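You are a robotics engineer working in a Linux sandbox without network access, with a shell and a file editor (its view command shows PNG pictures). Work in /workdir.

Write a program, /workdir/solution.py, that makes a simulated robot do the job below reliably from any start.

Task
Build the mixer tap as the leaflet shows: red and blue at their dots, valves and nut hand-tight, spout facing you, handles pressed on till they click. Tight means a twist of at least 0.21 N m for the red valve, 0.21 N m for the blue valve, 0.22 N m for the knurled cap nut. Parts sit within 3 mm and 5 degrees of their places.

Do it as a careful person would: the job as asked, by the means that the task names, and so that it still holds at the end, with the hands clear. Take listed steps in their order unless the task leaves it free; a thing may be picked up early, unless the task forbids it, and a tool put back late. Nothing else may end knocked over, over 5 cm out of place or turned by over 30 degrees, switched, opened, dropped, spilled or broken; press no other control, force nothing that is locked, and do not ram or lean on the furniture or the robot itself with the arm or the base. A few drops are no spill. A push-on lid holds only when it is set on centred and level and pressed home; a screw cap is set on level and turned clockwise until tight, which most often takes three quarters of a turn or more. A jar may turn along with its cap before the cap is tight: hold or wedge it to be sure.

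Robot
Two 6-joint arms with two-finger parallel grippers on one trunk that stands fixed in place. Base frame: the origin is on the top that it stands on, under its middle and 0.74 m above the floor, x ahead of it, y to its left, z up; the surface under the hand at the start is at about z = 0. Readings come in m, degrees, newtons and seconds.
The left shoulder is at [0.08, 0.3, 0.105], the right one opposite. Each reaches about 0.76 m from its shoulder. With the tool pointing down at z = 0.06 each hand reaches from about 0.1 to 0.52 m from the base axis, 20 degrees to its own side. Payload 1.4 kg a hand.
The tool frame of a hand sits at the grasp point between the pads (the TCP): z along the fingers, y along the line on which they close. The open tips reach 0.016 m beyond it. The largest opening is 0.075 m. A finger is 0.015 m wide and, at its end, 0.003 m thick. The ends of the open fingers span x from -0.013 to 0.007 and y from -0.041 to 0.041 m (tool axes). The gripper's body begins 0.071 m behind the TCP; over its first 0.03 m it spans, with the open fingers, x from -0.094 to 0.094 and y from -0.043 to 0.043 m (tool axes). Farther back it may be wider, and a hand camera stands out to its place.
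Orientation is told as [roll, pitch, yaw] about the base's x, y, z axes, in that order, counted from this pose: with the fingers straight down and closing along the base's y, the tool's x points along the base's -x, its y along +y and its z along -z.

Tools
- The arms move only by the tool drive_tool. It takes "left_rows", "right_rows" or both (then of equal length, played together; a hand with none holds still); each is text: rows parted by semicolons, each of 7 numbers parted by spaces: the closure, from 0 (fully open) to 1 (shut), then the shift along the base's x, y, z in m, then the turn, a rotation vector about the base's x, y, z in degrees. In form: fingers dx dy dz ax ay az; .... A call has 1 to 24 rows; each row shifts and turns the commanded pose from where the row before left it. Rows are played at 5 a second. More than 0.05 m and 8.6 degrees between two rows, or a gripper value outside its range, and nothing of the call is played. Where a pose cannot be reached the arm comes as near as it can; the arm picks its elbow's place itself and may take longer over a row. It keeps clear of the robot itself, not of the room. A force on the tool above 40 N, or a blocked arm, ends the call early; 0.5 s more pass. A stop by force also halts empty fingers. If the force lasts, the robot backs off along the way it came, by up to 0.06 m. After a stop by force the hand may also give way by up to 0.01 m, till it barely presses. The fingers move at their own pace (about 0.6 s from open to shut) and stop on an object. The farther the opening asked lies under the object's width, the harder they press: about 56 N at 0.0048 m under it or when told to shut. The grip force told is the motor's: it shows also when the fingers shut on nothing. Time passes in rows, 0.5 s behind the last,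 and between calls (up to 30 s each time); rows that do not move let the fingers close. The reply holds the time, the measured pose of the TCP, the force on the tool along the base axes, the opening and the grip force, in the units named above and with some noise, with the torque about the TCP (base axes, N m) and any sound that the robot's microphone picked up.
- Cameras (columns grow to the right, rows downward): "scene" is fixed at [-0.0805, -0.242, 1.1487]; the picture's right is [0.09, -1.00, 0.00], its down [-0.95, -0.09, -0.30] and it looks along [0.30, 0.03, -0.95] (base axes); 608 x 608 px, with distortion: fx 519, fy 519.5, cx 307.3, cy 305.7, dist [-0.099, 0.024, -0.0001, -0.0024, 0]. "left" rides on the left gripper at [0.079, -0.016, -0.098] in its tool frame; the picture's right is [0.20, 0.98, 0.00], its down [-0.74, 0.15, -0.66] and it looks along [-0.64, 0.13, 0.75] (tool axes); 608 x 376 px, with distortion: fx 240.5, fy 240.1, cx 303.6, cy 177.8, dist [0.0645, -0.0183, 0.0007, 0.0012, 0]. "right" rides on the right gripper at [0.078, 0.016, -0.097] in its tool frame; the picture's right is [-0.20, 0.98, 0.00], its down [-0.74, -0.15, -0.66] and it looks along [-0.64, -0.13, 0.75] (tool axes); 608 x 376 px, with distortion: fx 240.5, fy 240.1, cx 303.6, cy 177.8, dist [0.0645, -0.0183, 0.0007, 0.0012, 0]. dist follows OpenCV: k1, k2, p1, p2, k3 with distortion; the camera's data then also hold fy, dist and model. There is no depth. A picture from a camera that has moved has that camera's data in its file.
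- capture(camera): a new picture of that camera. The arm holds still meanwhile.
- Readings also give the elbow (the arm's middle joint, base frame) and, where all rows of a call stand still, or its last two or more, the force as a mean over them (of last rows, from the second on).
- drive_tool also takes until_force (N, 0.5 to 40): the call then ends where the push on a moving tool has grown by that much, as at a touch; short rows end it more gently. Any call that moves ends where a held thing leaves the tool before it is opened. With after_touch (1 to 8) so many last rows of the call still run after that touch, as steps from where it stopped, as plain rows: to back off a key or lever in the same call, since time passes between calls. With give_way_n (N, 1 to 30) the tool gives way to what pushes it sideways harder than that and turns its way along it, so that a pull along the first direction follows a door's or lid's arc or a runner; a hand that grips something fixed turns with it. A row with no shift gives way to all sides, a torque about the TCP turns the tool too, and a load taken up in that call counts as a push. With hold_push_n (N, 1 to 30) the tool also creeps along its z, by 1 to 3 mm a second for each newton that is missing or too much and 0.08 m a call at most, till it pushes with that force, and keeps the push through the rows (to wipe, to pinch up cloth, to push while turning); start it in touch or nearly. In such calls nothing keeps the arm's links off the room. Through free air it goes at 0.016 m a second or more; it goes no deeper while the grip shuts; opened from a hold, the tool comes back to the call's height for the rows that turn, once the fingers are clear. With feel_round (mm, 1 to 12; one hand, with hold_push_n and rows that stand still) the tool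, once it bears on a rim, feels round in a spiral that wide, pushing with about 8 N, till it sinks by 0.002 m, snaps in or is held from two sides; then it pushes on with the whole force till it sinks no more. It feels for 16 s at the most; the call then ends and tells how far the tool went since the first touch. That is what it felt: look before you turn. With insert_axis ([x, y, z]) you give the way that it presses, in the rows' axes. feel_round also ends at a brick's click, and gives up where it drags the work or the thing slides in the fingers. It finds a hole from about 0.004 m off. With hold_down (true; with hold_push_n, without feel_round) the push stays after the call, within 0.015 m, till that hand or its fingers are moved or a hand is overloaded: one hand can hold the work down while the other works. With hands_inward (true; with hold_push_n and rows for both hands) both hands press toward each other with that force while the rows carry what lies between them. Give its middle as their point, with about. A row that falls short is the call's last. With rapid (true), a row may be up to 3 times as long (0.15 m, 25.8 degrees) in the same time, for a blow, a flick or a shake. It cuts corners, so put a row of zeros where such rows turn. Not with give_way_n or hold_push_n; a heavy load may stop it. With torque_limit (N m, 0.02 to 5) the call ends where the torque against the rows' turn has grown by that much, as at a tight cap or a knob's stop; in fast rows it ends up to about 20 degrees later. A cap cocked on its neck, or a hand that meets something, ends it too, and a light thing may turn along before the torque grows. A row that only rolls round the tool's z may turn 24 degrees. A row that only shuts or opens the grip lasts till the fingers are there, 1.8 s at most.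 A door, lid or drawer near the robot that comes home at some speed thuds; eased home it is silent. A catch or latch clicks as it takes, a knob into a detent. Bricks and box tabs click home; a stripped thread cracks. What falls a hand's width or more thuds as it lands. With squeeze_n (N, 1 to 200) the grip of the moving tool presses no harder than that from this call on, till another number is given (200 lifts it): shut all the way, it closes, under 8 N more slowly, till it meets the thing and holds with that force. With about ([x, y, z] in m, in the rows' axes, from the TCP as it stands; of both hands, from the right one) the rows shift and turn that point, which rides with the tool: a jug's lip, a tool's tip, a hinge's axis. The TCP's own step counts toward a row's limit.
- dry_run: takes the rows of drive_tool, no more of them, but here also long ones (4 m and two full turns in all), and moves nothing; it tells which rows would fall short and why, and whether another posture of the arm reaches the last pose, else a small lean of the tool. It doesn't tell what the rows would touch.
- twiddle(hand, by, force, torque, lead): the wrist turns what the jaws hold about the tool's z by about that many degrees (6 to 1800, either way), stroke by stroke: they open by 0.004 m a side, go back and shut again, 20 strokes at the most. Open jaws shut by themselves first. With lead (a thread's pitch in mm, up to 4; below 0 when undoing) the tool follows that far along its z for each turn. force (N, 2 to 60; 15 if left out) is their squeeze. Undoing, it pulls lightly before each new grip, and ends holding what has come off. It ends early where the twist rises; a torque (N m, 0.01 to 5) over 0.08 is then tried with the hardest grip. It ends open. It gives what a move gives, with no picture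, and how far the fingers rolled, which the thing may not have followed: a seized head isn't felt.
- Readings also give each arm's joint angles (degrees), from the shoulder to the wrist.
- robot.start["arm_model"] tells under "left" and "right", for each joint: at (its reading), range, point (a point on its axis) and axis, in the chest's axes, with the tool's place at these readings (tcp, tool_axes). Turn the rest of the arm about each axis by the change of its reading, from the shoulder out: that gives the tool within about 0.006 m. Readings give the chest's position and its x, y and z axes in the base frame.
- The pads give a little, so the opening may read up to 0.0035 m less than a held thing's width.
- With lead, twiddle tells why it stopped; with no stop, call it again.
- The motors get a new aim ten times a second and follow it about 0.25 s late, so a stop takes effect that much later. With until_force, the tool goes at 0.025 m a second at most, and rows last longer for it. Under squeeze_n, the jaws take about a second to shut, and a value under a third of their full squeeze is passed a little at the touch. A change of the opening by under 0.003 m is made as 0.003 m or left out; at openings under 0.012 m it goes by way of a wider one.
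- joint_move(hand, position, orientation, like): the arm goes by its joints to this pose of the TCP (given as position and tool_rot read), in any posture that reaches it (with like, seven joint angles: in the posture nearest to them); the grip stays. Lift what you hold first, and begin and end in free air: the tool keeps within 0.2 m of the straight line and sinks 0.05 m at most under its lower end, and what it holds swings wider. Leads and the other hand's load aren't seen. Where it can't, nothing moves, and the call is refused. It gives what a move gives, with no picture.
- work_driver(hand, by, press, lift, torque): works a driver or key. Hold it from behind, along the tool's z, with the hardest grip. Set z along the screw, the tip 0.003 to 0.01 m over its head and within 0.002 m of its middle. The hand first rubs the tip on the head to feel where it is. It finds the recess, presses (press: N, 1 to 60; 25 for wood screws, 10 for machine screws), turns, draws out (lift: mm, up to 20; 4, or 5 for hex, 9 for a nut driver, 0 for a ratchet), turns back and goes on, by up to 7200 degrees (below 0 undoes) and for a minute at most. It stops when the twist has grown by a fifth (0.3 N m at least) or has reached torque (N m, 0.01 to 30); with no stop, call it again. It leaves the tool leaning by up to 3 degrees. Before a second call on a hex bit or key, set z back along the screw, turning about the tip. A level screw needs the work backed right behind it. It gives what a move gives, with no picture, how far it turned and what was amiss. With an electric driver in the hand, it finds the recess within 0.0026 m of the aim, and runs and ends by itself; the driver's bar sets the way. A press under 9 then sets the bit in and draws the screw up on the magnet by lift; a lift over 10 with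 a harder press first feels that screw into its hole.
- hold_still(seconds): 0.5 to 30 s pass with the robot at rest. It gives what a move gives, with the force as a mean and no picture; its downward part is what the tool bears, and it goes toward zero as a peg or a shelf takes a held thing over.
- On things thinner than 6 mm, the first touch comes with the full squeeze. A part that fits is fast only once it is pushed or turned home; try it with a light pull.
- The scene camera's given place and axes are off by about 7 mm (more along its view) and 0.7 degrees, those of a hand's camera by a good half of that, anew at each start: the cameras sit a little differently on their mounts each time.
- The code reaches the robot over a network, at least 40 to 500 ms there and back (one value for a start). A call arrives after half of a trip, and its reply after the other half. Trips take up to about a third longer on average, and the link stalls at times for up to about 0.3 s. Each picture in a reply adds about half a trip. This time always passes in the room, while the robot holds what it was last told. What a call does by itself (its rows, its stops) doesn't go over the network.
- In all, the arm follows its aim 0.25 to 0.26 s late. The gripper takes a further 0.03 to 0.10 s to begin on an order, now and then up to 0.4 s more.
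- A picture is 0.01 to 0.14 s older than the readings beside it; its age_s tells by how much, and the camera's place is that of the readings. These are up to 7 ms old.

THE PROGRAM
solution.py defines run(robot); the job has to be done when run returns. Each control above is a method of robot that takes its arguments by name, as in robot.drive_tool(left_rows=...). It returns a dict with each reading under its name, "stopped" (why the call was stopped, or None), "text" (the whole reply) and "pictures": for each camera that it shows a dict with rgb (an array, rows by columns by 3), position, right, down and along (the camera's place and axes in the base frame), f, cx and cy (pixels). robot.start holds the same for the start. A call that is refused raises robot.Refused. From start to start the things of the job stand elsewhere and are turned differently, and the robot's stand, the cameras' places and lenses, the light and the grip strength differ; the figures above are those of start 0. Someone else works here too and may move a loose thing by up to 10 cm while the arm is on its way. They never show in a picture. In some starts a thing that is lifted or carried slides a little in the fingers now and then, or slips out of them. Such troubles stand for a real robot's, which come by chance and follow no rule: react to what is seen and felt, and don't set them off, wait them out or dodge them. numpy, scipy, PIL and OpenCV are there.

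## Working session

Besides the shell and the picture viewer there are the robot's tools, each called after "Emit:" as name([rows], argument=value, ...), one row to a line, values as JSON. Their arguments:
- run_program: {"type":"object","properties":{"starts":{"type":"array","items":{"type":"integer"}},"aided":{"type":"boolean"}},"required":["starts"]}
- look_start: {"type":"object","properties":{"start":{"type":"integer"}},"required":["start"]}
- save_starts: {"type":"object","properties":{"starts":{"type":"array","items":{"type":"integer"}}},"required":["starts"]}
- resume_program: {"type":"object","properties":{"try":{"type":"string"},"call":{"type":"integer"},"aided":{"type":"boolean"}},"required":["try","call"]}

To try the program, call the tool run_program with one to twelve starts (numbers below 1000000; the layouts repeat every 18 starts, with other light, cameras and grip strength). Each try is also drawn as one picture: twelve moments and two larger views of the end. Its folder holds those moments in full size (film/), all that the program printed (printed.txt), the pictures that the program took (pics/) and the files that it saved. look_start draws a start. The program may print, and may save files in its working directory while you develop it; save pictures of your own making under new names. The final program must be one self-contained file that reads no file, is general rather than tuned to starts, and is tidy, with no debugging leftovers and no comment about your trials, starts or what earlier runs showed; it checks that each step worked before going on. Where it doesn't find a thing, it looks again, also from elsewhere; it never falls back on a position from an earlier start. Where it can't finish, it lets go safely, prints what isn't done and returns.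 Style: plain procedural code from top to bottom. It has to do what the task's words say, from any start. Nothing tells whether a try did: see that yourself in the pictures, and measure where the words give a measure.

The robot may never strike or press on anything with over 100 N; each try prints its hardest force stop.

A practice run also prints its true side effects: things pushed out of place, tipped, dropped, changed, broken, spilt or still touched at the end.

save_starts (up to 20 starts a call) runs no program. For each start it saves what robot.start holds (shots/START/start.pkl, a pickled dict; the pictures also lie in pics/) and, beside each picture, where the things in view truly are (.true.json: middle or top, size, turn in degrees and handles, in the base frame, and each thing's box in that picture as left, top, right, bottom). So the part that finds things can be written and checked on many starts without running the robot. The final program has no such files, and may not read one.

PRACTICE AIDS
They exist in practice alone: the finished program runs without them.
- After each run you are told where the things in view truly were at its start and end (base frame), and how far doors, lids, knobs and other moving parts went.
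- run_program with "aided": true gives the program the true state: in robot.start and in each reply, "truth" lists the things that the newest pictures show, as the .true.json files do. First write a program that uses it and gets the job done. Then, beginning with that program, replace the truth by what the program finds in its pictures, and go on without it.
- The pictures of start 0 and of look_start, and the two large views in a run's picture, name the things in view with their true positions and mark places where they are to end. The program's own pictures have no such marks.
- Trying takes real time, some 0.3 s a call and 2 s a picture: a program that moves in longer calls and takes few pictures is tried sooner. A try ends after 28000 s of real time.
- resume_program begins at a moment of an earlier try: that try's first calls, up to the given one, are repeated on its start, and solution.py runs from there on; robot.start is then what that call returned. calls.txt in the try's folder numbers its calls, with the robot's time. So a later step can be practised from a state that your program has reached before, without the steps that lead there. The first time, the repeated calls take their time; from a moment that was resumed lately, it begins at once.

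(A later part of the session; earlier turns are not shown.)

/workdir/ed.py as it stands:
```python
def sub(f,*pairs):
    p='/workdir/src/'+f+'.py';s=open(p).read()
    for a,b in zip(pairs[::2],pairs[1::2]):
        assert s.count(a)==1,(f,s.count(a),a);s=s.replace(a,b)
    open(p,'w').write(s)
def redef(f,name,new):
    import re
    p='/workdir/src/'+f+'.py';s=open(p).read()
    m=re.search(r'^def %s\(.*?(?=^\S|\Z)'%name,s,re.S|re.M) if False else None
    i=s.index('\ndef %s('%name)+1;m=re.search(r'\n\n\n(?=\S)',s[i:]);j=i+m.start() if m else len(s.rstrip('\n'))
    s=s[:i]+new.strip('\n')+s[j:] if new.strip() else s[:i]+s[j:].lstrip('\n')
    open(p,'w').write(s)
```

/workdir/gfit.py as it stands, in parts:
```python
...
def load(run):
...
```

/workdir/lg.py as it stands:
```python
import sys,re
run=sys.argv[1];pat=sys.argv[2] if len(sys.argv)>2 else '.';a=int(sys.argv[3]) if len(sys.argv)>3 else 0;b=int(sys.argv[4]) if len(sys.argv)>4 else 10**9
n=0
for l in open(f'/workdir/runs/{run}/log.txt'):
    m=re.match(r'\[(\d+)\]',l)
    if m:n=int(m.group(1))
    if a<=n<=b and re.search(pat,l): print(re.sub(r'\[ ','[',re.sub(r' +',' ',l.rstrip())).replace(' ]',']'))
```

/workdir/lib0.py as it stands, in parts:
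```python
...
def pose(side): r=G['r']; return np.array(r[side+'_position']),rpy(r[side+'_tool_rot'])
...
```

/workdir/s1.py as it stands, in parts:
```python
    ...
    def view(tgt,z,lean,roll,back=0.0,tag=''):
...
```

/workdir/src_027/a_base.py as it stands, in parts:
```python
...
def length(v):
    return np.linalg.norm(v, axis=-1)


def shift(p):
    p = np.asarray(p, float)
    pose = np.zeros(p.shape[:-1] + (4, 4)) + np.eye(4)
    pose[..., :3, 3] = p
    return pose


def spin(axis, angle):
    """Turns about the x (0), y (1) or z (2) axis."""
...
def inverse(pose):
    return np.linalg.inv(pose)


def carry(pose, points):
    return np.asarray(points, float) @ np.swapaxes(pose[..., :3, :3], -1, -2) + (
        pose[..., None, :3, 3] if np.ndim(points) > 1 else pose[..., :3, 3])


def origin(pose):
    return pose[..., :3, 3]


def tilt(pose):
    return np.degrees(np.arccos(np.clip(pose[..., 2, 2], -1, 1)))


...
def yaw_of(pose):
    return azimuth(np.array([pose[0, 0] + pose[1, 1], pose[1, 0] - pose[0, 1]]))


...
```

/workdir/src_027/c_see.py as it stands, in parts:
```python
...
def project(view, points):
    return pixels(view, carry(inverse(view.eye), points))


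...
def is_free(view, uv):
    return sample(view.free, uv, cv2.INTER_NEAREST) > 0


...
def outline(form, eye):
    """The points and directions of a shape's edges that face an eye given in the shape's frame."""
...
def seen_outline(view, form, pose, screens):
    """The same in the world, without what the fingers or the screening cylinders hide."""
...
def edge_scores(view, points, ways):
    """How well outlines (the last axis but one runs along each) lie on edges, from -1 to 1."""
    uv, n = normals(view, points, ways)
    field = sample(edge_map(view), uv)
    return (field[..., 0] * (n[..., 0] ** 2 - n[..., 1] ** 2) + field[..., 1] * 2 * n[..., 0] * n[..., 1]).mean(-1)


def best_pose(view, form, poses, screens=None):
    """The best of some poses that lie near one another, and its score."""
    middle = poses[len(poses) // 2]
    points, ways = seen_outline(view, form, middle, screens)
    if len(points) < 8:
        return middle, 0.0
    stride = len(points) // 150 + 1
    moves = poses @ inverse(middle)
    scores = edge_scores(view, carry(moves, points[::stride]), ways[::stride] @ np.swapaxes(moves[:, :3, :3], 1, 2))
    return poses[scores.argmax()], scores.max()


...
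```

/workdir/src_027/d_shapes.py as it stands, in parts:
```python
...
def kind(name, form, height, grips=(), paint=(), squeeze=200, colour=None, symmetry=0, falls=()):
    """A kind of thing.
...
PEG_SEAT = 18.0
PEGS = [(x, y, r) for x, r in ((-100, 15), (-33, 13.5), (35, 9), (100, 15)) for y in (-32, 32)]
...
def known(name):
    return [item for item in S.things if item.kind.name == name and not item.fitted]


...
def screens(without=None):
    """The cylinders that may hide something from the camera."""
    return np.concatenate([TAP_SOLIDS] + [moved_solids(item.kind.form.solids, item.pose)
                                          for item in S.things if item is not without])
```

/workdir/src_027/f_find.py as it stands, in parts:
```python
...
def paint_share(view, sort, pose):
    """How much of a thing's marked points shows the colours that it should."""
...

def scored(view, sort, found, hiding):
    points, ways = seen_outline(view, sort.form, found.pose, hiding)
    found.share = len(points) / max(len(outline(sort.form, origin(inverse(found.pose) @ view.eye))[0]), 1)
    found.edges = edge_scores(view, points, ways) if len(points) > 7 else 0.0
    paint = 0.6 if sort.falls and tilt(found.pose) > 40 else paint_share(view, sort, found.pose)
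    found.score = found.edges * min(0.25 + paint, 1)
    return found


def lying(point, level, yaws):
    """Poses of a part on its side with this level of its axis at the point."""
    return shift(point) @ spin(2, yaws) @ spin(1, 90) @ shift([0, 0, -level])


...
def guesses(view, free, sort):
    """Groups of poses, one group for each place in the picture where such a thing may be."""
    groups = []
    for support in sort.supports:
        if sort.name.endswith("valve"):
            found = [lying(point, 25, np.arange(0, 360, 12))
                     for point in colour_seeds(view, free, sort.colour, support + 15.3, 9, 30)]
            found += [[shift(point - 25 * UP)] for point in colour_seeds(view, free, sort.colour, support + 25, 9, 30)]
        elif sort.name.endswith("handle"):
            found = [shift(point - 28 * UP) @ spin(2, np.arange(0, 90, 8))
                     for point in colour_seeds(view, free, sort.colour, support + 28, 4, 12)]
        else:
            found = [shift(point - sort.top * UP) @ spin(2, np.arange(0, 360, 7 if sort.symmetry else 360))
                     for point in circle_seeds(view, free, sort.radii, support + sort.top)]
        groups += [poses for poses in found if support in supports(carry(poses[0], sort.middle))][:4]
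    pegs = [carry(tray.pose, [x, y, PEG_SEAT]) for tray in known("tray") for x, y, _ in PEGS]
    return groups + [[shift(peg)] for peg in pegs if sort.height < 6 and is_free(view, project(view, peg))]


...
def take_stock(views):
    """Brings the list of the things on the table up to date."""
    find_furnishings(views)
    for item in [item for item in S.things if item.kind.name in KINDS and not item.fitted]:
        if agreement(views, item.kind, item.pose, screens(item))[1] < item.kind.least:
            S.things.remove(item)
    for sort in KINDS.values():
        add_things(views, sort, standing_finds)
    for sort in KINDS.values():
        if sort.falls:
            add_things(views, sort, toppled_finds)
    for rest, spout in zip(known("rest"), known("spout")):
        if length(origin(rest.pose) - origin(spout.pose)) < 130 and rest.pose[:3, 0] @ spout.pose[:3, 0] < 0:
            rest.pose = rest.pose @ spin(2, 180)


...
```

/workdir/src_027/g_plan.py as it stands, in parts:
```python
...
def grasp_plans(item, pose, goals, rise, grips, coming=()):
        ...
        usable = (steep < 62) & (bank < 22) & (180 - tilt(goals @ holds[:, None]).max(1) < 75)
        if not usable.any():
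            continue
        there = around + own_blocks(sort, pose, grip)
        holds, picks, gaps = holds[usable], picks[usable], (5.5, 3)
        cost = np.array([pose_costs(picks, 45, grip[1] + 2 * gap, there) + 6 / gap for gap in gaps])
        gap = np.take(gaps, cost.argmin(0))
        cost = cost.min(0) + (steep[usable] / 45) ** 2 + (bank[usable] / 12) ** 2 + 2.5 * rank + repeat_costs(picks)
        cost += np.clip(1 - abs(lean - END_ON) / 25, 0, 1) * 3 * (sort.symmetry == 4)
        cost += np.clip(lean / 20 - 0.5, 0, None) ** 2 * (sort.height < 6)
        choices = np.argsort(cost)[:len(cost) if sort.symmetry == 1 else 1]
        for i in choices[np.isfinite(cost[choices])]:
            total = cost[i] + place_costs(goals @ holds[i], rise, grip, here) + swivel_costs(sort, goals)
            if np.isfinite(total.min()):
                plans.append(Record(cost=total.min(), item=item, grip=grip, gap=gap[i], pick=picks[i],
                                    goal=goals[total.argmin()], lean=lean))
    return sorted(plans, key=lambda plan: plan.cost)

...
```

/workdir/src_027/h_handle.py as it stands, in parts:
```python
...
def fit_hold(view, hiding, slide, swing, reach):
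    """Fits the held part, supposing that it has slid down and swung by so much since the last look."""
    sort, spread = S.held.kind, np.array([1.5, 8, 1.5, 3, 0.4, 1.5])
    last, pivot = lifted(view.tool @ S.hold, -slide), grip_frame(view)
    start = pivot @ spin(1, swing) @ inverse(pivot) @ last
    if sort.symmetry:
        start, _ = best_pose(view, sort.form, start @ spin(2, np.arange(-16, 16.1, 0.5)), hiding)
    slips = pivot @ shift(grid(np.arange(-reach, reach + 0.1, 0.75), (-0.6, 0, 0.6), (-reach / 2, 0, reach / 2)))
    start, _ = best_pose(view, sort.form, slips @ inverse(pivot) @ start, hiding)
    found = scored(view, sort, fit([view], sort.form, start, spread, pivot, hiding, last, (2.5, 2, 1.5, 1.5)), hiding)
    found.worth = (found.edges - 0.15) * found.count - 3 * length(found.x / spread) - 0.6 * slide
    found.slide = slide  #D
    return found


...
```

```bash
cd /workdir && cat st.py pk.py hb.py; export OMP_NUM_THREADS=1; python pk.py 027 | cut -c1-170 | head -90
```

```text
import sys,re,glob,numpy as np,collections
D=collections.defaultdict(lambda:collections.defaultdict(list))
for f in sorted(glob.glob(f'runs/{sys.argv[1]}_*/log.txt')):
    st=None;s=f.split('start')[1].split('/')[0];first=True
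    for l in open(f):
        num=lambda t:[float(x) for x in re.findall(r'-?\d+\.?\d*(?:e-?\d+)?',t)]
        b=l.split('] ',1)[-1].strip()
        if b.startswith('=== STEP'): st=b[9:];D[st]['pecks'].append(0);first=True
        if st is None: continue
        if b.startswith('peck '): D[st]['pecks'][-1]+=1
        if b.startswith('gripped'): D[st]['open'].append(num(b)[0])
        if b.startswith('HELD') and D[st]['pecks'][-1]==0: v=num(b);D[st]['held'].append((s,np.hypot(v[0],v[1]),v[3],v[4]-v[5]))
        if b.startswith('TRUE') and first: v=num(b);first=False;D[st]['true'].append('%s:%d/%d'%(s,v[2],v[6]))
for st,d in D.items():
    h=np.array([x[1:] for x in d['held']]).reshape(-1,3)
    print(st,'pecks',*d['pecks'],'| open %.1f-%.1f'%(min(d['open']+[99]),max(d['open']+[0])),'| xy err med %.1f max %.1f depth %.1f tilt sd %.1f'%(np.median(h[:,0]),h[:,0].max(),np.median(h[:,1]),h[:,2].std()) if len(h) else '','|',*d['true'])
import sys,re,glob,numpy as np
num=lambda t:[float(x) for x in re.findall(r'-?\d+\.?\d*(?:e-?\d+)?',t)]
for f in sorted(glob.glob(f'runs/{sys.argv[1]}_*/log.txt')):
    s=f.split('start')[1].split('/')[0];rows=[]
    for l in open(f):
        b=l.split('] ',1)[-1].strip()
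        if b.startswith('=== STEP'): st=b[9:];k=0
        if b.startswith('HELD'): h=num(b)
        if b.startswith('peck '): p=num(b)
        if b.startswith('lower'): F=num(b)
        if b.startswith('pecked'):
            v=num(b);k+=1;ok=v[2]<v[3]
            if not ok or k>1: print(s,st,k,'OK' if ok else '--','true xy at start %4.1f %4.1f end %4.1f %4.1f'%(p[2]-h[0],p[3]-h[1],v[0]-h[0],v[1]-h[1]),'| z %.1f errz %.1f ray %.1f tilt %.0f/%.0f F %.0f'%(v[2],h[2],h[3],h[4],h[5],F[4]))
# replays looks before and after each grip against the truth
exec(open('/workdir/off.py').read())
exec(os.environ.get('X',''))
def episodes(run,names):
    C=calls(run);K=pickle.load(open(f'runs/{run}/kept.pkl','rb'));taps={k['call']:k['items'][0][1] for k in K if k['tag']=='tap'};E=[];last=None
    for k in K:
        if k['tag'] not in ('inspect','hold'): continue
        if k['tag']=='inspect' and (last!='inspect' or len(E[-1])==2): E.append([])
        last=k['tag'];k['tap']=taps.get(k['call'])
        if E: E[-1].append(k)
    return C,[e for e in E if len(e)>2 and (not names or e[0]['items'][0][0].endswith(names))]
def replay(run,names):
    global LOG,look,set_opening,keep,check_hold
    LOG=io.StringIO();keep=lambda *a:0;check_hold=lambda:0;S.tried=[];C,E=episodes(run,names);out=[]
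    for e in E:
        sort=KINDS[e[0]['items'][0][0]];item=None
        for j,k in enumerate(e):
            v=kept_view(run,k,C);S.robot=Record(truth=k['truth'],count=k['call']);look=lambda:v;ok='';hid=None
            me=min((i for i in S.things if i.kind is sort),key=lambda i:length(origin(i.pose)-origin(k['items'][0][1])))
            if item is None: item=me;item.pose=grounded(sort,item.pose);S.held=None
            else: S.things=[item if i is me else i for i in S.things]
            item.fitted=False
            try:
                if j<2: inspect(item,j==0);P=item.pose
                else:
                    if j==2:
                        g=max(n for n,c in C.items() if n<k['call'] and 'squeeze_n' in c['kw']);take_reading(C[g-1]['reply']);set_opening=lambda *a,**kw:take_reading(C[g]['reply'])
                        shut_on(item,min(sort.grips,key=lambda r:abs(r[1]-C[g]['reply']['right_opening']*1e3)));v=kept_view(run,k,C);S.things=[item if i.kind is sort and np.allclose(i.pose,me.pose) else i for i in S.things]
                    hid=None if k['tap'] is None else moved_solids(assembly(item).solids,k['tap']);measure_hold(v,hid);P=v.tool@S.hold
            except Failed: ok='FAILED';P=item.pose if j<2 or not S.held else v.tool@S.hold
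            T=np.eye(4) if k['tap'] is None else k['tap'];est,t=truth_near(sort,inverse(T)@P)
            if t: out.append(dict(run=run,call=k['call'],j=j,name=sort.name,e=est-t[1],tilt=tilt(inverse(T)@P),true=t[3],depth=(est-t[1])@unit(est-origin(inverse(T)@v.eye)),tap=k['tap'] is not None,ok=ok,line=LOG.getvalue().split('\n')[-2].split(sort.name)[-1],im=overlay(v,[(sort.form,P,hid)],carry(P,sort.middle),50 if sort.height<6 else 75,3.2 if sort.height<6 else 2.1)))
            if ok and j<3: break
    return out
if __name__=='__main__':
    import multiprocessing as mp,re
    runs=sorted(r.split('/')[-1] for p in sys.argv[1].split(',') for r in glob.glob('runs/%s*'%p));names=tuple(sys.argv[2].split(',')) if len(sys.argv)>2 and sys.argv[2] else None
    lim=float(sys.argv[3]) if len(sys.argv)>3 else 2.2
    with mp.Pool(2) as p: R=sum(p.starmap(replay,[(r,names) for r in runs]),[])
    for n in dict.fromkeys(r['name'] if 'ring' in r['name'] else r['name'].split()[-1] for r in R):
        for lab,sel in (('look2',lambda r:r['j']==1),('attap',lambda r:r['tap'])):
            Q=[r for r in R if r['name'].endswith(n) and sel(r)]
            if Q:
                x=np.array([[length(r['e'][:2]),r['e'][2],r['depth'],r['tilt']-r['true']] for r in Q])
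                print('%-10s %s n %d xy med %.1f p90 %.1f max %.1f | z %.1f sd %.1f | depth %.1f sd %.1f | tilt sd %.1f | failed %d'%(n,lab,len(x),*np.percentile(x[:,0],[50,90,100]),np.median(x[:,1]),x[:,1].std(),np.median(x[:,2]),x[:,2].std(),x[:,3].std(),sum(bool(r['ok']) for r in Q)))
    bad=[r for r in R if r['ok'] or (r['tap'] and (length(r['e'][:2])>lim or abs(r['tilt']-r['true'])>5))];seen={};show=[]
    for r in bad:
        k=(r['run'],r['name']);seen[k]=seen.get(k,0)+1
        if seen[k]<=2: show.append(r)
    for r in show[:15]: print(r['run'][-2:],r['call'],r['j'],r['name'],r['e'].round(1),'%.0f/%d'%(r['tilt'],r['true']),re.sub(' +',' ',r['line']),r['ok'])
    if show: mont([r['im'] for r in show[:15]],5,'v/a.png',['%s %d'%(r['run'][-2:],r['call']) for r in show[:15]])
19 1 washer 1 -- true xy at start  2.3 -0.8 end  1.5 -1.0 | z -2.1 errz -0.2 ray -1.4 tilt 11/1 F 6
19 1 washer 2 -- true xy at start  1.0 -1.4 end  1.4 -1.5 | z -1.0 errz -0.7 ray -0.7 tilt 4/10 F 5
19 1 washer 3 OK true xy at start  3.2 -0.7 end  3.7 -0.7 | z -3.0 errz 0.0 ray -0.9 tilt 0/14 F 6
19 6 small ring 1 -- true xy at start -3.5 -0.4 end -4.5 -0.5 | z -3.8 errz -3.8 ray 4.9 tilt 1/7 F 6
19 6 small ring 2 -- true xy at start -3.5 -0.7 end -2.7 -0.2 | z -3.8 errz -3.5 ray 5.0 tilt 1/6 F 6
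19 6 small ring 3 -- true xy at start -3.1 -0.0 end -3.5 -0.9 | z -4.2 errz -3.8 ray 5.7 tilt 1/5 F 5
19 6 small ring 4 -- true xy at start -4.8 -0.8 end -5.8 -0.7 | z -4.7 errz -3.7 ray 5.2 tilt 7/7 F 6
19 6 small ring 5 OK true xy at start -1.3  0.2 end -0.4  0.8 | z -9.8 errz -1.0 ray 1.5 tilt 1/0 F 0
25 0 washer 1 -- true xy at start  0.8  0.9 end  2.7  1.1 | z -0.8 errz 1.0 ray -1.2 tilt 0/1 F 4
25 0 washer 2 -- true xy at start  0.2 -0.7 end  0.6  0.1 | z -0.9 errz 0.3 ray -0.3 tilt 3/5 F 5
25 0 washer 3 OK true xy at start  0.6  0.5 end  0.3  0.6 | z -2.5 errz 1.0 ray -0.6 tilt 1/2 F 5
25 1 washer 1 -- true xy at start  0.1  0.3 end -0.5  1.0 | z -0.4 errz 0.6 ray -0.3 tilt 0/1 F 3
25 1 washer 2 OK true xy at start  1.8  0.1 end  0.2  0.0 | z -3.5 errz 0.2 ray -0.9 tilt 0/2 F 5
25 4 shroud 1 -- true xy at start  1.2  0.6 end  0.8  0.9 | z -3.8 errz 1.0 ray -1.5 tilt 1/1 F 5
25 4 shroud 2 OK true xy at start  1.1  1.1 end  1.2  0.7 | z -8.3 errz 0.3 ray -1.6 tilt 0/2 F -0
25 6 small ring 1 -- true xy at start -1.5 -0.5 end -0.3 -0.4 | z -2.9 errz -0.9 ray 1.8 tilt 1/1 F 3
25 6 small ring 2 OK true xy at start -0.8 -0.5 end  0.2 -0.3 | z -10.2 errz -1.3 ray 1.7 tilt 1/1 F 0
25 11 nut 1 -- true xy at start -1.8  0.0 end -1.0  0.3 | z -0.1 errz 0.3 ray 0.8 tilt 1/1 F 2
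25 11 nut 2 OK true xy at start -1.0 -0.6 end  0.2 -0.7 | z -2.6 errz 0.4 ray 0.9 tilt 0/1 F 5
25 12 red handle 1 -- true xy at start -3.8  0.3 end -3.7  1.2 | z -2.1 errz -2.0 ray 3.7 tilt 1/0 F 3
25 12 red handle 2 -- true xy at start -2.6  0.4 end -4.0  0.8 | z -2.1 errz -1.9 ray 3.4 tilt 1/0 F 4
25 12 red handle 3 OK true xy at start -1.7 -0.3 end  0.5 -0.4 | z -9.6 errz -1.8 ray 3.5 tilt 0/1 F -0
25 13 blue handle 1 -- true xy at start -0.3  0.6 end  1.2  0.7 | z -0.6 errz -1.3 ray 1.5 tilt 1/2 F 5
25 13 blue handle 2 OK true xy at start  0.3  1.0 end  0.1 -0.3 | z -9.3 errz -0.7 ray 0.6 tilt 0/3 F -0
32 3 blue valve 1 -- true xy at start -0.6  2.0 end -0.3  3.1 | z -1.8 errz -1.4 ray 1.1 tilt 1/1 F 3
32 3 blue valve 2 OK true xy at start  0.3 -0.5 end  0.9 -1.3 | z -8.1 errz -2.4 ray 2.4 tilt 1/1 F 0
32 5 shroud 1 -- true xy at start  4.0  4.1 end  4.8  4.5 | z 6.2 errz -10.3 ray 10.4 tilt 4/11 F 12
32 5 shroud 2 -- true xy at start  4.8  3.8 end  5.5  4.8 | z 5.3 errz -8.2 ray 8.4 tilt 3/6 F 17
32 5 shroud 3 OK true xy at start -3.4 -2.4 end -3.4 -2.4 | z -9.3 errz -7.3 ray 7.3 tilt 2/3 F 17
32 7 small ring 1 -- true xy at start  2.6 -0.0 end  2.3  0.2 | z 0.2 errz 0.2 ray -1.8 tilt 2/2 F 2
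32 7 small ring 2 -- true xy at start  2.3  0.4 end  2.4  0.8 | z -1.1 errz 0.3 ray -1.8 tilt 2/3 F 5
32 7 small ring 3 -- true xy at start  3.1  1.4 end  2.7  0.3 | z -0.3 errz 1.0 ray -2.1 tilt 0/3 F 4
32 7 small ring 4 -- true xy at start  1.0 -0.1 end  1.6 -0.7 | z -2.4 errz 0.4 ray -2.1 tilt 2/4 F 5
32 7 small ring 5 -- true xy at start  3.5  0.5 end  8.4  0.6 | z -0.3 errz -0.1 ray -1.4 tilt 7/7 F 3
32 7 small ring 6 OK true xy at start -0.2  0.5 end  0.3 -0.3 | z -9.6 errz -0.2 ray -1.8 tilt 3/3 F 1
32 10 large ring 1 -- true xy at start  0.6  0.9 end  1.2  0.6 | z 6.1 errz -0.7 ray 2.4 tilt 0/1 F 13
32 10 large ring 2 -- true xy at start  1.7  0.1 end  1.8  0.9 | z 5.8 errz -0.2 ray 1.6 tilt 1/1 F 15
32 10 large ring 3 OK true xy at start  0.7  0.6 end  2.3  0.6 | z 2.3 errz -0.7 ray 2.0 tilt 0/1 F 20
32 12 red handle 1 -- true xy at start -1.3  1.0 end -1.0  1.2 | z -2.3 errz -1.9 ray 2.6 tilt 0/0 F 3
32 12 red handle 2 OK true xy at start -2.7  1.0 end -0.8  0.6 | z -10.1 errz -2.9 ray 3.6 tilt 1/1 F -0
33 2 red valve 1 -- true xy at start -0.7  1.4 end  0.3  1.4 | z 0.0 errz 0.8 ray -0.5 tilt 1/1 F 2
33 2 red valve 2 OK true xy at start -1.3 -0.1 end  0.7  0.7 | z -10.3 errz 0.7 ray -0.7 tilt 1/1 F -0
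33 5 shroud 1 -- true xy at start  0.1 -1.0 end  0.9 -1.7 | z -2.8 errz 0.3 ray -1.1 tilt 1/1 F 5
33 5 shroud 2 -- true xy at start  1.0 -0.6 end  1.8 -0.2 | z -2.4 errz 0.7 ray -1.4 tilt 0/2 F 4
33 5 shroud 3 -- true xy at start  1.6 -2.1 end  1.9 -1.6 | z -1.8 errz 0.0 ray -1.1 tilt 0/2 F 5
33 5 shroud 4 -- true xy at start  1.1  0.4 end  0.9  0.3 | z -2.9 errz 0.6 ray -1.5 tilt 0/1 F 2
33 5 shroud 5 -- true xy at start  1.8 -2.4 end  1.7 -2.4 | z -2.2 errz 0.1 ray -1.1 tilt 0/2 F 5
33 5 shroud 6 OK true xy at start -1.2  0.5 end -0.3  0.5 | z -8.7 errz 0.5 ray -1.8 tilt 1/2 F -0
34 4 shroud 1 -- true xy at start  3.1  2.0 end  2.8  2.6 | z -3.6 errz 0.9 ray -1.2 tilt 2/3 F 11
34 4 shroud 2 -- true xy at start -0.8  0.7 end -0.7  0.7 | z -2.4 errz 0.5 ray -0.2 tilt 12/16 F 7
34 4 shroud 3 -- true xy at start -1.4  0.4 end -1.5  0.5 | z -2.0 errz 0.3 ray -0.5 tilt 2/5 F 6
34 4 shroud 4 -- true xy at start -1.2 -1.0 end -1.0 -0.7 | z -2.4 errz 0.5 ray 0.1 tilt 1/5 F 4
34 4 shroud 5 -- true xy at start  0.3  1.2 end  2.1  2.5 | z -3.9 errz 0.1 ray -0.3 tilt 1/5 F 3
34 4 shroud 6 -- true xy at start -1.6 -0.5 end -1.6 -0.2 | z -2.1 errz 0.2 ray -0.3 tilt 0/4 F 3
34 4 shroud 7 -- true xy at start -1.0  1.2 end  0.8  3.2 | z -2.8 errz -0.1 ray -0.3 tilt 1/5 F 2
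34 4 shroud 8 OK true xy at start  0.6 -1.5 end  1.0 -1.3 | z -8.9 errz 0.6 ray -0.2 tilt 0/4 F 1
34 6 small ring 1 -- true xy at start -2.7 -2.3 end -1.9 -0.8 | z 2.4 errz 1.1 ray 2.3 tilt 24/1 F 0
34 6 small ring 2 -- true xy at start -1.1 -1.6 end  0.4 -0.5 | z -2.5 errz 3.7 ray 1.9 tilt 2/23 F 2
34 6 small ring 3 -- true xy at start -1.0 -1.5 end  0.2 -1.1 | z -4.5 errz 1.1 ray 3.3 tilt 3/21 F 4
34 6 small ring 4 -- true xy at start -1.9 -1.4 end -1.4 -0.4 | z -0.4 errz 1.8 ray 1.8 tilt 0/22 F 1
34 6 small ring 5 OK true xy at start  0.0 -0.3 end  1.4 -0.5 | z -7.7 errz 1.9 ray 2.4 tilt 1/21 F 1
34 7 small ring 1 -- true xy at start -3.4 -1.8 end -1.4 -0.7 | z -0.2 errz 2.1 ray 3.7 tilt 1/19 F 1
34 7 small ring 2 -- true xy at start -4.2 -1.4 end -1.4  0.5 | z -0.7 errz 2.5 ray 4.1 tilt 1/21 F 1
34 7 small ring 3 -- true xy at start -3.9 -2.6 end -1.8 -1.4 | z -0.7 errz 2.5 ray 5.2 tilt 0/20 F 2
34 7 small ring 4 -- true xy at start -5.2 -1.3 end -0.5  0.2 | z -2.8 errz 2.7 ray 4.0 tilt 1/20 F 1
34 7 small ring 5 -- true xy at start -1.0 -1.7 end -0.2  0.5 | z 0.5 errz 2.9 ray 4.3 tilt 5/21 F 2
34 7 small ring 6 -- true xy at start -7.1 -2.2 end -5.2 -1.4 | z 1.1 errz 2.2 ray 5.2 tilt 0/16 F 1
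34 7 small ring 7 -- true xy at start -5.9 -0.7 end -3.1  0.1 | z 0.5 errz 1.8 ray 5.8 tilt 0/16 F 2
34 7 small ring 8 -- true xy at start -3.8 -2.5 end -1.0 -1.1 | z 0.6 errz 2.3 ray 4.8 tilt 0/16 F 2
34 7 small ring 9 -- true xy at start -0.6 -1.2 end  0.3 -0.8 | z 0.3 errz 2.5 ray 4.1 tilt 0/16 F 1
34 7 small ring 10 -- true xy at start -6.9 -2.1 end -6.2 -1.6 | z 1.3 errz 3.0 ray 3.3 tilt 0/16 F 2
34 7 small ring 11 -- true xy at start -2.8 -0.3 end -1.2  0.4 | z 0.5 errz 2.5 ray 3.6 tilt 0/15 F 1
34 7 small ring 12 -- true xy at start -5.0 -3.1 end -1.7 -1.0 | z -0.3 errz 1.8 ray 3.8 tilt 0/15 F 4
34 7 small ring 13 OK true xy at start -2.6 -0.9 end -0.7 -0.8 | z -10.6 errz -2.3 ray 3.5 tilt 0/2 F 0
35 5 shroud 1 -- true xy at start  1.1 -0.3 end  1.2  0.1 | z -3.7 errz 0.9 ray -1.6 tilt 0/1 F 2
35 5 shroud 2 -- true xy at start  1.0  0.2 end  1.8 -0.3 | z -2.2 errz 0.8 ray -1.3 tilt 1/2 F 4
35 5 shroud 3 -- true xy at start  2.0 -0.5 end  1.9 -0.5 | z -2.6 errz 1.1 ray -1.8 tilt 1/1 F 4
35 5 shroud 4 OK true xy at start  0.9  0.6 end -0.3  0.3 | z -10.4 errz 1.0 ray -1.6 tilt 0/1 F 0
35 6 small ring 1 -- true xy at start -1.3 -0.3 end -0.2  0.5 | z -4.2 errz -1.0 ray 1.4 tilt 1/1 F 1
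35 6 small ring 2 OK true xy at start -1.5 -0.3 end -0.8  0.5 | z -8.6 errz -1.3 ray 1.9 tilt 0/0 F 1
35 11 nut 1 -- true xy at start  0.6  0.5 end -0.1  1.3 | z -1.4 errz 1.7 ray -1.0 tilt 0/0 F 5
35 11 nut 2 -- true xy at start  1.8  1.0 end  1.8  1.3 | z 1.7 errz 1.5 ray -2.6 tilt 1/0 F 4
35 11 nut 3 -- true xy at start  1.0  1.0 end  3.2  1.4 | z 2.2 errz 0.7 ray -0.5 tilt 0/1 F 2
35 11 nut 4 OK true xy at start -2.4  0.5 end -0.1 -0.8 | z -1.8 errz 1.1 ray 0.1 tilt 0/1 F 4
38 0 washer 1 -- true xy at start  0.6 -0.9 end -0.3 -1.4 | z -1.1 errz 0.4 ray 0.0 tilt 0/1 F 4
38 0 washer 2 OK true xy at start -0.2 -0.6 end  0.3 -0.6 | z -4.2 errz -0.9 ray 0.9 tilt 2/2 F 3
38 6 small ring 1 -- true xy at start -0.1  0.7 end  0.1  0.4 | z 0.3 errz -1.0 ray 2.2 tilt 2/14 F 4
38 6 small ring 2 OK true xy at start -2.4  0.5 end -0.0  1.2 | z -9.0 errz -0.6 ray 1.5 tilt 6/14 F 2
38 13 blue handle 1 -- true xy at start -1.3  0.5 end  1.4  0.1 | z -1.8 errz -1.0 ray 0.8 tilt 1/3 F 4
38 13 blue handle 2 -- true xy at start -0.8  1.1 end  1.6  0.0 | z -2.5 errz -0.7 ray 0.5 tilt 0/3 F 3
```

```bash
cd /workdir && cat t11.py | head -40; python - <<'E'
import pickle
d=pickle.load(open('runs/028_start3/dry.pkl','rb'))
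print(type(d),len(d))
import collections,re
c=collections.Counter()
for x in (d if isinstance(d,list) else d.items()):
    t=[y for y in (x if isinstance(x,(tuple,list)) else [x]) if isinstance(y,str)]
    c[re.sub(r'-?\d+\.?\d*','N',' | '.join(t))[:420]]+=1
for k,v in c.most_common(8): print(v,k)
E
python lg.py 027_start19 'stopped|TROUBLE' | cut -c1-220 | head; for s in 25 32 33 34 35 38 39; do python lg.py 027_start$s 'stopped.*reach|TROUBLE' | cut -c1-160 | head -14; done
```

```text
def body(robot):
    begin(robot);S.errors=np.zeros(24);S.foot_guess=origin(ARM_FOOT);raise_hands()
    rng=np.random.default_rng(1);out=[];start=forward(S.q)
    for i in range(700):
        az,z,lean,bank,roll=rng.uniform([-95,8,-35,-22,-110],[95,200,65,22,110])
        if i%2: z=rng.uniform(8,70)
        R=np.linspace(290,70,23)
        P=spin(2,az)@shift(np.c_[R,0*R,z+0*R])@spin(1,-lean)@spin(0,bank)@spin(2,roll)@DOWN
        q=backward(P)
        if joint_margin(q[0])<3: continue
        mid=forward((q[0]+S.q)/2)
        A=np.concatenate([[start],[mid],P]);turns=numbers(A[1:]@inverse(A[:-1]))[:,:3];steps=np.diff(origin(A),axis=0)/1000
        rows=["0.3 %.6f %.6f %.6f %.4f %.4f %.4f"%(*s,*t) for s,t in zip(steps,turns)]
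        try: r=robot._r.dry_run(right_rows=';'.join(rows))['text']
        except robot.Refused as e: r='REFUSED %s'%e
        out.append((q,r))
    pickle.dump(out,open('dry.pkl','wb'));print(len(out));print(out[0][1][:600])
<class 'list'> 555
53 right hand would fall short: row N, N, N, N, N, N, N, N (row N: the arm would meet the robot's body; short by N m and N degrees; no clear posture reaches the last pose from here)
49 right hand would fall short: row N, N, N, N, N, N, N (row N: the arm would meet the robot's body; short by N m and N degrees; no clear posture reaches the last pose from here)
40 right hand would fall short: row N, N, N, N, N, N, N, N, N (row N: the arm would meet the robot's body; short by N m and N degrees; no clear posture reaches the last pose from here)
36 right hand would fall short: row N, N, N, N, N, N, N, N, N, N, N, N, N (row N: the arm would meet the robot's body; short by N m and N degrees; no clear posture reaches the last pose from here)
36 right hand would fall short: row N, N, N, N, N, N, N, N, N, N, N, N (row N: the arm would meet the robot's body; short by N m and N degrees; no clear posture reaches the last pose from here)
36 right hand would fall short: row N, N, N, N, N, N (row N: the arm would meet the robot's body; short by N m and N degrees; no clear posture reaches the last pose from here)
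28 right hand would fall short: row N, N, N, N, N (row N: the arm would meet the robot's body; short by N m and N degrees; no clear posture reaches the last pose from here)
26 right hand would fall short: row N, N, N, N, N, N, N, N, N, N (row N: the arm would meet the robot's body; short by N m and N degrees; no clear posture reaches the last pose from here)
[69] stopped stopped in row 7 (right hand): the held thing left the tool; the commanded pose is now the measured one []
[69] TROUBLE the red valve slipped out of the fingers
[337] stopped stopped in row 4 (right hand): the torque grew by the amount asked; the commanded pose is now the measured one []
[437] stopped stopped in row 3 (right hand): the torque grew by the amount asked; the commanded pose is now the measured one []
[554] stopped None ['right hand out of reach, approached as far as the arm can: row 2 (row 2: joint 4 at its end (1 is at the shoulder); short by 0.001 m and 3.0 degrees)']
[555] TROUBLE the hand met something
[674] TROUBLE the small ring can't be taken where it is
[709] TROUBLE the small ring can't be taken where it is
[743] TROUBLE the small ring can't be taken where it is
[778] TROUBLE the small ring can't be taken where it is
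[416] stopped None ["right hand out of reach, approached as far as the arm can: row 1 (row 1: the arm would meet the robot's body; short by 0.009 m and 0.0 degr
[417] TROUBLE the hand met something
[420] stopped None ["right hand out of reach, approached as far as the arm can: row 6 (row 6: the arm would meet the robot's body; short by 0.002 m and 6.0 degr
[421] stopped None ["right hand out of reach, approached as far as the arm can: row 1 (row 1: the arm would meet the robot's body; short by 0.002 m and 6.0 degr
[421] TROUBLE the arm was stopped on its way
[424] TROUBLE the shroud is no longer where it was
[458] stopped None ["right hand out of reach, approached as far as the arm can: row 6 (row 6: the arm would meet the robot's body; short by 0.007 m and 6.0 degr
[459] stopped None ["right hand out of reach, approached as far as the arm can: row 1 (row 1: the arm would meet the robot's body; short by 0.007 m and 6.0 degr
[459] TROUBLE the arm was stopped on its way
[461] stopped None ["right hand out of reach, approached as far as the arm can: row 1 (row 1: the arm would meet the robot's body; short by 0.004 m and 5.0 degr
[462] stopped None ["right hand out of reach, approached as far as the arm can: row 1 (row 1: the arm would meet the robot's body; short by 0.004 m and 6.0 degr
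[462] TROUBLE the arm was stopped on its way
[114] stopped None ["right hand out of reach, approached as far as the arm can: row 1 (row 1: the arm would meet the robot's body; short by 0.011 m and 1.0 degr
[115] TROUBLE the hand met something
[119] stopped None ["right hand out of reach, approached as far as the arm can: row 2 (row 2: the arm would meet the robot's body; short by 0.009 m and 0.0 degr
[120] TROUBLE the hand met something
[674] TROUBLE the small ring did not go into its place
[743] TROUBLE the small ring can't be brought to its place as it is held
[89] TROUBLE the blue handle can't be brought to its place as it is held
[624] stopped None ["right hand out of reach, approached as far as the arm can: row 1 (row 1: the arm would meet the robot's body; short by 0.006 m and 0.0 degr
[625] TROUBLE the hand met something
[627] stopped None ["right hand out of reach, approached as far as the arm can: row 5 (row 5: the arm would meet the robot's body; short by 0.002 m and 6.0 degr
[628] stopped None ["right hand out of reach, approached as far as the arm can: row 1 (row 1: the arm would meet the robot's body; short by 0.002 m and 6.0 degr
[628] TROUBLE the arm was stopped on its way
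[632] stopped None ["right hand out of reach, approached as far as the arm can: row 2 (row 2: the arm would meet the robot's body; short by 0.007 m and 0.0 degr
[633] TROUBLE the hand met something
[635] stopped None ["right hand out of reach, approached as far as the arm can: row 9 (row 9: the arm would meet the robot's body; short by 0.003 m and 5.0 degr
[636] stopped None ["right hand out of reach, approached as far as the arm can: row 1 (row 1: the arm would meet the robot's body; short by 0.003 m and 6.0 degr
[636] TROUBLE the arm was stopped on its way
[638] stopped None ["right hand out of reach, approached as far as the arm can: row 5 (row 5: the arm would meet the robot's body; short by 0.001 m and 3.0 degr
[639] stopped None ["right hand out of reach, approached as far as the arm can: row 1 (row 1: the arm would meet the robot's body; short by 0.001 m and 6.0 degr
[639] TROUBLE the arm was stopped on its way
[641] stopped None ["right hand out of reach, approached as far as the arm can: row 6 (row 6: the arm would meet the robot's body; short by 0.001 m and 6.0 degr
```

```bash
cd /workdir && grep -h "fitted \|pinched" runs/027_*/log.txt runs/025_*/log.txt | sed 's/^\[[0-9]*\] //' | python -c "
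import sys,re,collections,numpy as np
D=collections.defaultdict(list)
for l in sys.stdin:
    n=re.match(r'[a-z ]+',l).group().strip();D[n].append([float(x) for x in re.findall(r'-?\d+\.?\d*(?:e-?\d+)?',l)])
for n,v in D.items():
    v=np.array(v)
    if n=='pinched': print(n,np.sort(v[:,0]));continue
    print(n,len(v),'score',np.sort(v[:,0])[:5],'med',np.median(v[:,0]),'off',np.sort(np.hypot(v[:,3],v[:,4]))[-4:].round(1),'z',np.percentile(v[:,5],[0,50,100]).round(1),'tilt',np.sort(v[:,6])[-4:])
"
```

```text
pinched [32.7 32.7 32.7 32.9 32.9 33.  33.  33.1 33.3 33.3 33.3 33.3 33.4 33.6
 33.7 35.7 35.9 36.  36.3 36.9 37.3 37.4 37.5 37.7]
fitted washer 36 score [0.41 0.62 0.64 0.68 0.68] med 0.815 off [1.2 1.3 1.4 1.5] z [-2.6 -0.3  2.1] tilt [2.03 2.16 2.68 2.79]
fitted red valve 15 score [0.51 0.52 0.53 0.54 0.57] med 0.6 off [1.  1.  1.4 1.4] z [2.2 4.4 8.5] tilt [1.75 1.85 1.9  1.97]
fitted blue valve 15 score [0.58 0.62 0.63 0.64 0.64] med 0.69 off [1.6 1.6 2.  2.2] z [2.1 4.7 9.2] tilt [1.36 1.77 2.01 2.26]
fitted shroud 31 score [0.16 0.17 0.27 0.41 0.42] med 0.48 off [1.8 2.1 2.1 2.1] z [-4.7 -1.  15.6] tilt [1.75 1.77 1.81 1.86]
fitted small ring 27 score [0.28 0.45 0.48 0.49 0.52] med 0.62 off [1.5 1.5 1.5 1.6] z [-1.7  0.2  1.9] tilt [1.86 2.71 3.84 5.1 ]
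fitted large ring 25 score [0.32 0.35 0.48 0.49 0.51] med 0.62 off [1.2 1.3 1.4 1.6] z [-1.2 -0.3  0.9] tilt [3.09 3.69 4.07 4.13]
fitted spout 58 score [0.25 0.36 0.47 0.48 0.49] med 0.56 off [1.6 2.  2.  2.1] z [-4.3 -0.5  5.4] tilt [1.7  1.77 1.97 2.17]
fitted nut 12 score [0.48 0.49 0.54 0.58 0.58] med 0.58 off [1.  1.  1.2 1.4] z [ 8.1  9.4 10. ] tilt [1.55 1.6  1.82 1.98]
fitted red handle 12 score [0.42 0.45 0.46 0.47 0.48] med 0.5 off [1.2 1.2 1.3 1.8] z [-0.2  0.5  1.9] tilt [0.73 0.97 1.11 1.16]
fitted blue handle 12 score [0.45 0.45 0.45 0.46 0.49] med 0.5 off [1.  1.1 1.1 1.1] z [-0.9  0.6  3.9] tilt [0.89 0.89 0.91 0.94]
```

```bash
cd /workdir && cat > e2.py <<'E'
from ed import *
# --- evidence weighted by crowding
sub('c_see','''    """How well outlines (the last axis but one runs along each) lie on edges, from -1 to 1."""''','''    """How well each point of an outline lies on an edge, from -1 to 1."""''',
 '''    return (field[..., 0] * (n[..., 0] ** 2 - n[..., 1] ** 2) + field[..., 1] * 2 * n[..., 0] * n[..., 1]).mean(-1)''',
 '''    return field[..., 0] * (n[..., 0] ** 2 - n[..., 1] ** 2) + field[..., 1] * 2 * n[..., 0] * n[..., 1]''',
 '''    scores = edge_scores(view, carry(moves, points[::stride]), ways[::stride] @ np.swapaxes(moves[:, :3, :3], 1, 2))
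''','''    ways = ways[::stride] @ np.swapaxes(moves[:, :3, :3], 1, 2)
    scores = edge_scores(view, carry(moves, points[::stride]), ways).mean(1)
''')
redef('f_find','scored','''def scored(view, sort, found, hiding):
    """Adds to a fit how much of the thing shows, and how well its edges and its colours agree with the picture."""
    points, ways = seen_outline(view, sort.form, found.pose, hiding)
    found.share = len(points) / max(len(outline(sort.form, origin(inverse(found.pose) @ view.eye))[0]), 1)
    found.edges = found.evidence = 0.0
    if len(points) > 7:
        scores, uv = edge_scores(view, points, ways), project(view, points)
        crowding = np.exp(-0.02 * length(uv[:, None] - uv) ** 2).sum(1)
        found.edges, found.evidence = scores.mean(), np.sum((scores - 0.15) / crowding)
    paint = 0.6 if sort.falls and tilt(found.pose) > 40 else paint_share(view, sort, found.pose)
    found.score = found.edges * min(0.25 + paint, 1)
    return found
''')
sub('h_handle','''    found.worth = (found.edges - 0.15) * found.count - 3 * length(found.x / spread) - 0.6 * slide
''','''    edge_on = sort.height < 6 and abs(found.pose[:3, 2] @ pivot[:3, 2]) < 0.14
    found.worth = 2 * found.evidence - 3 * length(found.x / spread) - 0.6 * slide - 99 * edge_on
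''')
sub('g_plan','''/ 25, 0, 1) * 3 * (sort.symmetry == 4)''','''/ 35, 0, 1) * 3 * bool(sort.falls)''',
 '''np.clip(lean / 20 - 0.5, 0, None) ** 2 * (sort.height < 6)''','''np.clip(lean / 20 - 0.5, 0, None) ** 2 * 2 * (sort.height < 6)''')
# --- grounded
redef('f_find','grounded','''def peg_seats():
    return [carry(tray.pose, [x, y, PEG_SEAT]) for tray in known("tray") for x, y, _ in PEGS]


def grounded(sort, pose):
    """A standing part, whose outline tells little of its distance, set on what it stands on."""
    for seat in peg_seats() * (sort.height < 6):
        if length(origin(pose) - seat) < 11:
            return shift(seat)
    level = min(sort.supports, key=lambda support: abs(support - pose[2, 3]))
    if tilt(pose) < 12 and pose[2, 3] < level + min(sort.height, 8):
        return shift([pose[0, 3], pose[1, 3], level]) @ spin(2, yaw_of(pose))
    return pose
''')
sub('f_find','''    pegs = [carry(tray.pose, [x, y, PEG_SEAT]) for tray in known("tray") for x, y, _ in PEGS]
    return groups + [[shift(peg)] for peg in pegs if sort.height < 6 and is_free(view, project(view, peg))]''',
'''    return groups + [[shift(seat)] for seat in peg_seats() if sort.height < 6 and is_free(view, project(view, seat))]''',
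'''screens(item))[1] < item.kind.least:''','''screens(item))[1] < 0.6 * item.kind.least:''')
E
cat ed.py; python e2.py; export OMP_NUM_THREADS=1; time python hb.py 027 '' 3.5 2>&1 | cut -c1-200
```

```text
def sub(f,*pairs):
    p='/workdir/src/'+f+'.py';s=open(p).read()
    for a,b in zip(pairs[::2],pairs[1::2]):
        assert s.count(a)==1,(f,s.count(a),a);s=s.replace(a,b)
    open(p,'w').write(s)
def redef(f,name,new):
    import re
    p='/workdir/src/'+f+'.py';s=open(p).read()
    m=re.search(r'^def %s\(.*?(?=^\S|\Z)'%name,s,re.S|re.M) if False else None
    i=s.index('\ndef %s('%name)+1;m=re.search(r'\n\n\n(?=\S)',s[i:]);j=i+m.start() if m else len(s.rstrip('\n'))
    s=s[:i]+new.strip('\n')+s[j:] if new.strip() else s[:i]+s[j:].lstrip('\n')
    open(p,'w').write(s)
valve      look2 n 25 xy med 1.5 p90 2.7 max 3.3 | z 1.0 sd 1.6 | depth -0.5 sd 1.8 | tilt sd 1.1 | failed 0
valve      attap n 50 xy med 0.9 p90 1.9 max 2.2 | z 0.6 sd 1.5 | depth 0.6 sd 1.5 | tilt sd 1.3 | failed 0
handle     look2 n 18 xy med 1.3 p90 2.3 max 3.1 | z -0.4 sd 0.8 | depth 0.3 sd 1.1 | tilt sd 0.1 | failed 0
handle     attap n 55 xy med 1.2 p90 2.6 max 3.5 | z -1.1 sd 0.7 | depth 1.5 sd 1.3 | tilt sd 2.3 | failed 0
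spout      look2 n 9 xy med 1.9 p90 2.7 max 3.3 | z 2.3 sd 1.7 | depth -2.4 sd 1.5 | tilt sd 0.9 | failed 0
spout      attap n 24 xy med 2.4 p90 3.8 max 8.0 | z 0.5 sd 1.4 | depth 0.1 sd 2.6 | tilt sd 0.9 | failed 0
washer     look2 n 16 xy med 1.7 p90 2.2 max 2.5 | z 0.4 sd 1.2 | depth 0.3 sd 1.2 | tilt sd 0.1 | failed 0
washer     attap n 54 xy med 0.8 p90 1.8 max 2.5 | z -0.6 sd 1.1 | depth 0.9 sd 1.3 | tilt sd 2.3 | failed 0
shroud     look2 n 16 xy med 3.1 p90 4.1 max 4.9 | z -1.3 sd 9.5 | depth 2.5 sd 9.0 | tilt sd 0.3 | failed 1
shroud     attap n 64 xy med 0.9 p90 1.4 max 1.8 | z 0.2 sd 0.8 | depth -0.5 sd 0.9 | tilt sd 1.4 | failed 0
small ring look2 n 19 xy med 1.8 p90 2.8 max 3.1 | z -0.3 sd 1.0 | depth 1.0 sd 0.9 | tilt sd 0.0 | failed 0
small ring attap n 79 xy med 1.6 p90 3.1 max 4.1 | z -0.7 sd 1.0 | depth 1.7 sd 1.5 | tilt sd 3.0 | failed 0
large ring look2 n 16 xy med 1.3 p90 2.2 max 2.6 | z -0.6 sd 1.7 | depth 0.7 sd 0.7 | tilt sd 0.0 | failed 0
large ring attap n 50 xy med 1.0 p90 1.9 max 2.5 | z -0.4 sd 0.8 | depth 1.0 sd 0.9 | tilt sd 0.6 | failed 0
nut        look2 n 8 xy med 2.2 p90 2.5 max 2.6 | z -0.3 sd 12.6 | depth 1.5 sd 10.6 | tilt sd 0.1 | failed 1
nut        attap n 25 xy med 1.1 p90 1.7 max 2.1 | z 0.6 sd 0.6 | depth 0.5 sd 0.8 | tilt sd 1.0 | failed 0
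19 517 3 small ring [ 2.8  1.1 -3. ] 1/8  0.49 0.71 0 [-0.49 0.51 0.44 -0.05 -0.23 -0.06] 21.3 
19 519 4 small ring [ 3.1  0.5 -3.6] 0/7  0.52 0.85 0 [-0.71 1.04 0.68 -0.04 -0.08 0.13] 21.3 
19 1035 3 spout [-2.1  3.3 -0.7] 2/3  0.59 0.7 0 [ 2.44 -2.7 0.3 0.08 0.19 0.48] 35.1 
19 1057 5 spout [ 6.8 -4.2  1.5] 0/1  0.47 0.57 0 [-4.57 1.31 0.5 -0.33 0.27 -0.27] 34.8 
25 579 4 spout [ 0.8  3.4 -1.4] 0/2  0.68 0.82 0 [ 0.23 0.03 0.2 0.08 0.02 -0.13] 35.1 
32 472 1 shroud [  3.4  -0.9 -40.3] 0/0  0.18 0.18 0.34 0.93 [-0.02 0.01 -0.04 4.25 -2.57 0.25] FAILED
34 368 3 shroud [ 0.1 -0.7  0.4] 1/9  0.6 0.71 0 [-0.11 -0.81 0.29 -0.18 0.03 -1.26] 42.0 
34 630 10 small ring [ 3.8  0.8 -1.1] 16/16  0.76 1.0 0 [-0.05 -0.02 0.13 -0.01 -0.03 0.07] 20.0 
34 882 3 spout [ 0.1  5.2 -0.5] 1/3  0.67 0.79 0 [0.74 0.21 0.08 0.08 0.03 1.05] 35.4 
35 922 3 red handle [ 1.4  0.1 -0.9] 8/1  0.38 0.71 0 [-1.15 -0.84 -0.09 0.03 0.01 0.37] 49.1 
35 924 4 red handle [ 0.4 -0.7  0.2] 10/2  0.36 0.7 0 [-4.92 0.28 -2.75 -0.13 -0.55 -0.65] 49.1 
38 442 3 small ring [ 2.3  0.4 -0.8] 3/15  0.5 0.8 0 [-0.5 -0.65 0.76 -0.01 -0.16 -0.27] 20.7 
38 445 4 small ring [ 2.2  0.6 -1. ] 2/14  0.54 0.74 0 [-0.39 1.59 0.59 -0.18 -0.04 -0.2 ] 20.7 
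38 658 1 nut [ -0.9  -2.1 -38.2] 0/0  0.02 0.07 0.14 1.0 [-0. -0. -0. -0.22 0.07 -0.12] FAILED
39 99 4 washer [ 1.1  0.1 -4.2] 14/2  0.66 0.69 0 [ -0.13 -14.97 0.12 2.5 0.21 0.07] 32.8 
real	0m35.819s
user	1m6.160s
sys	0m1.416s
```

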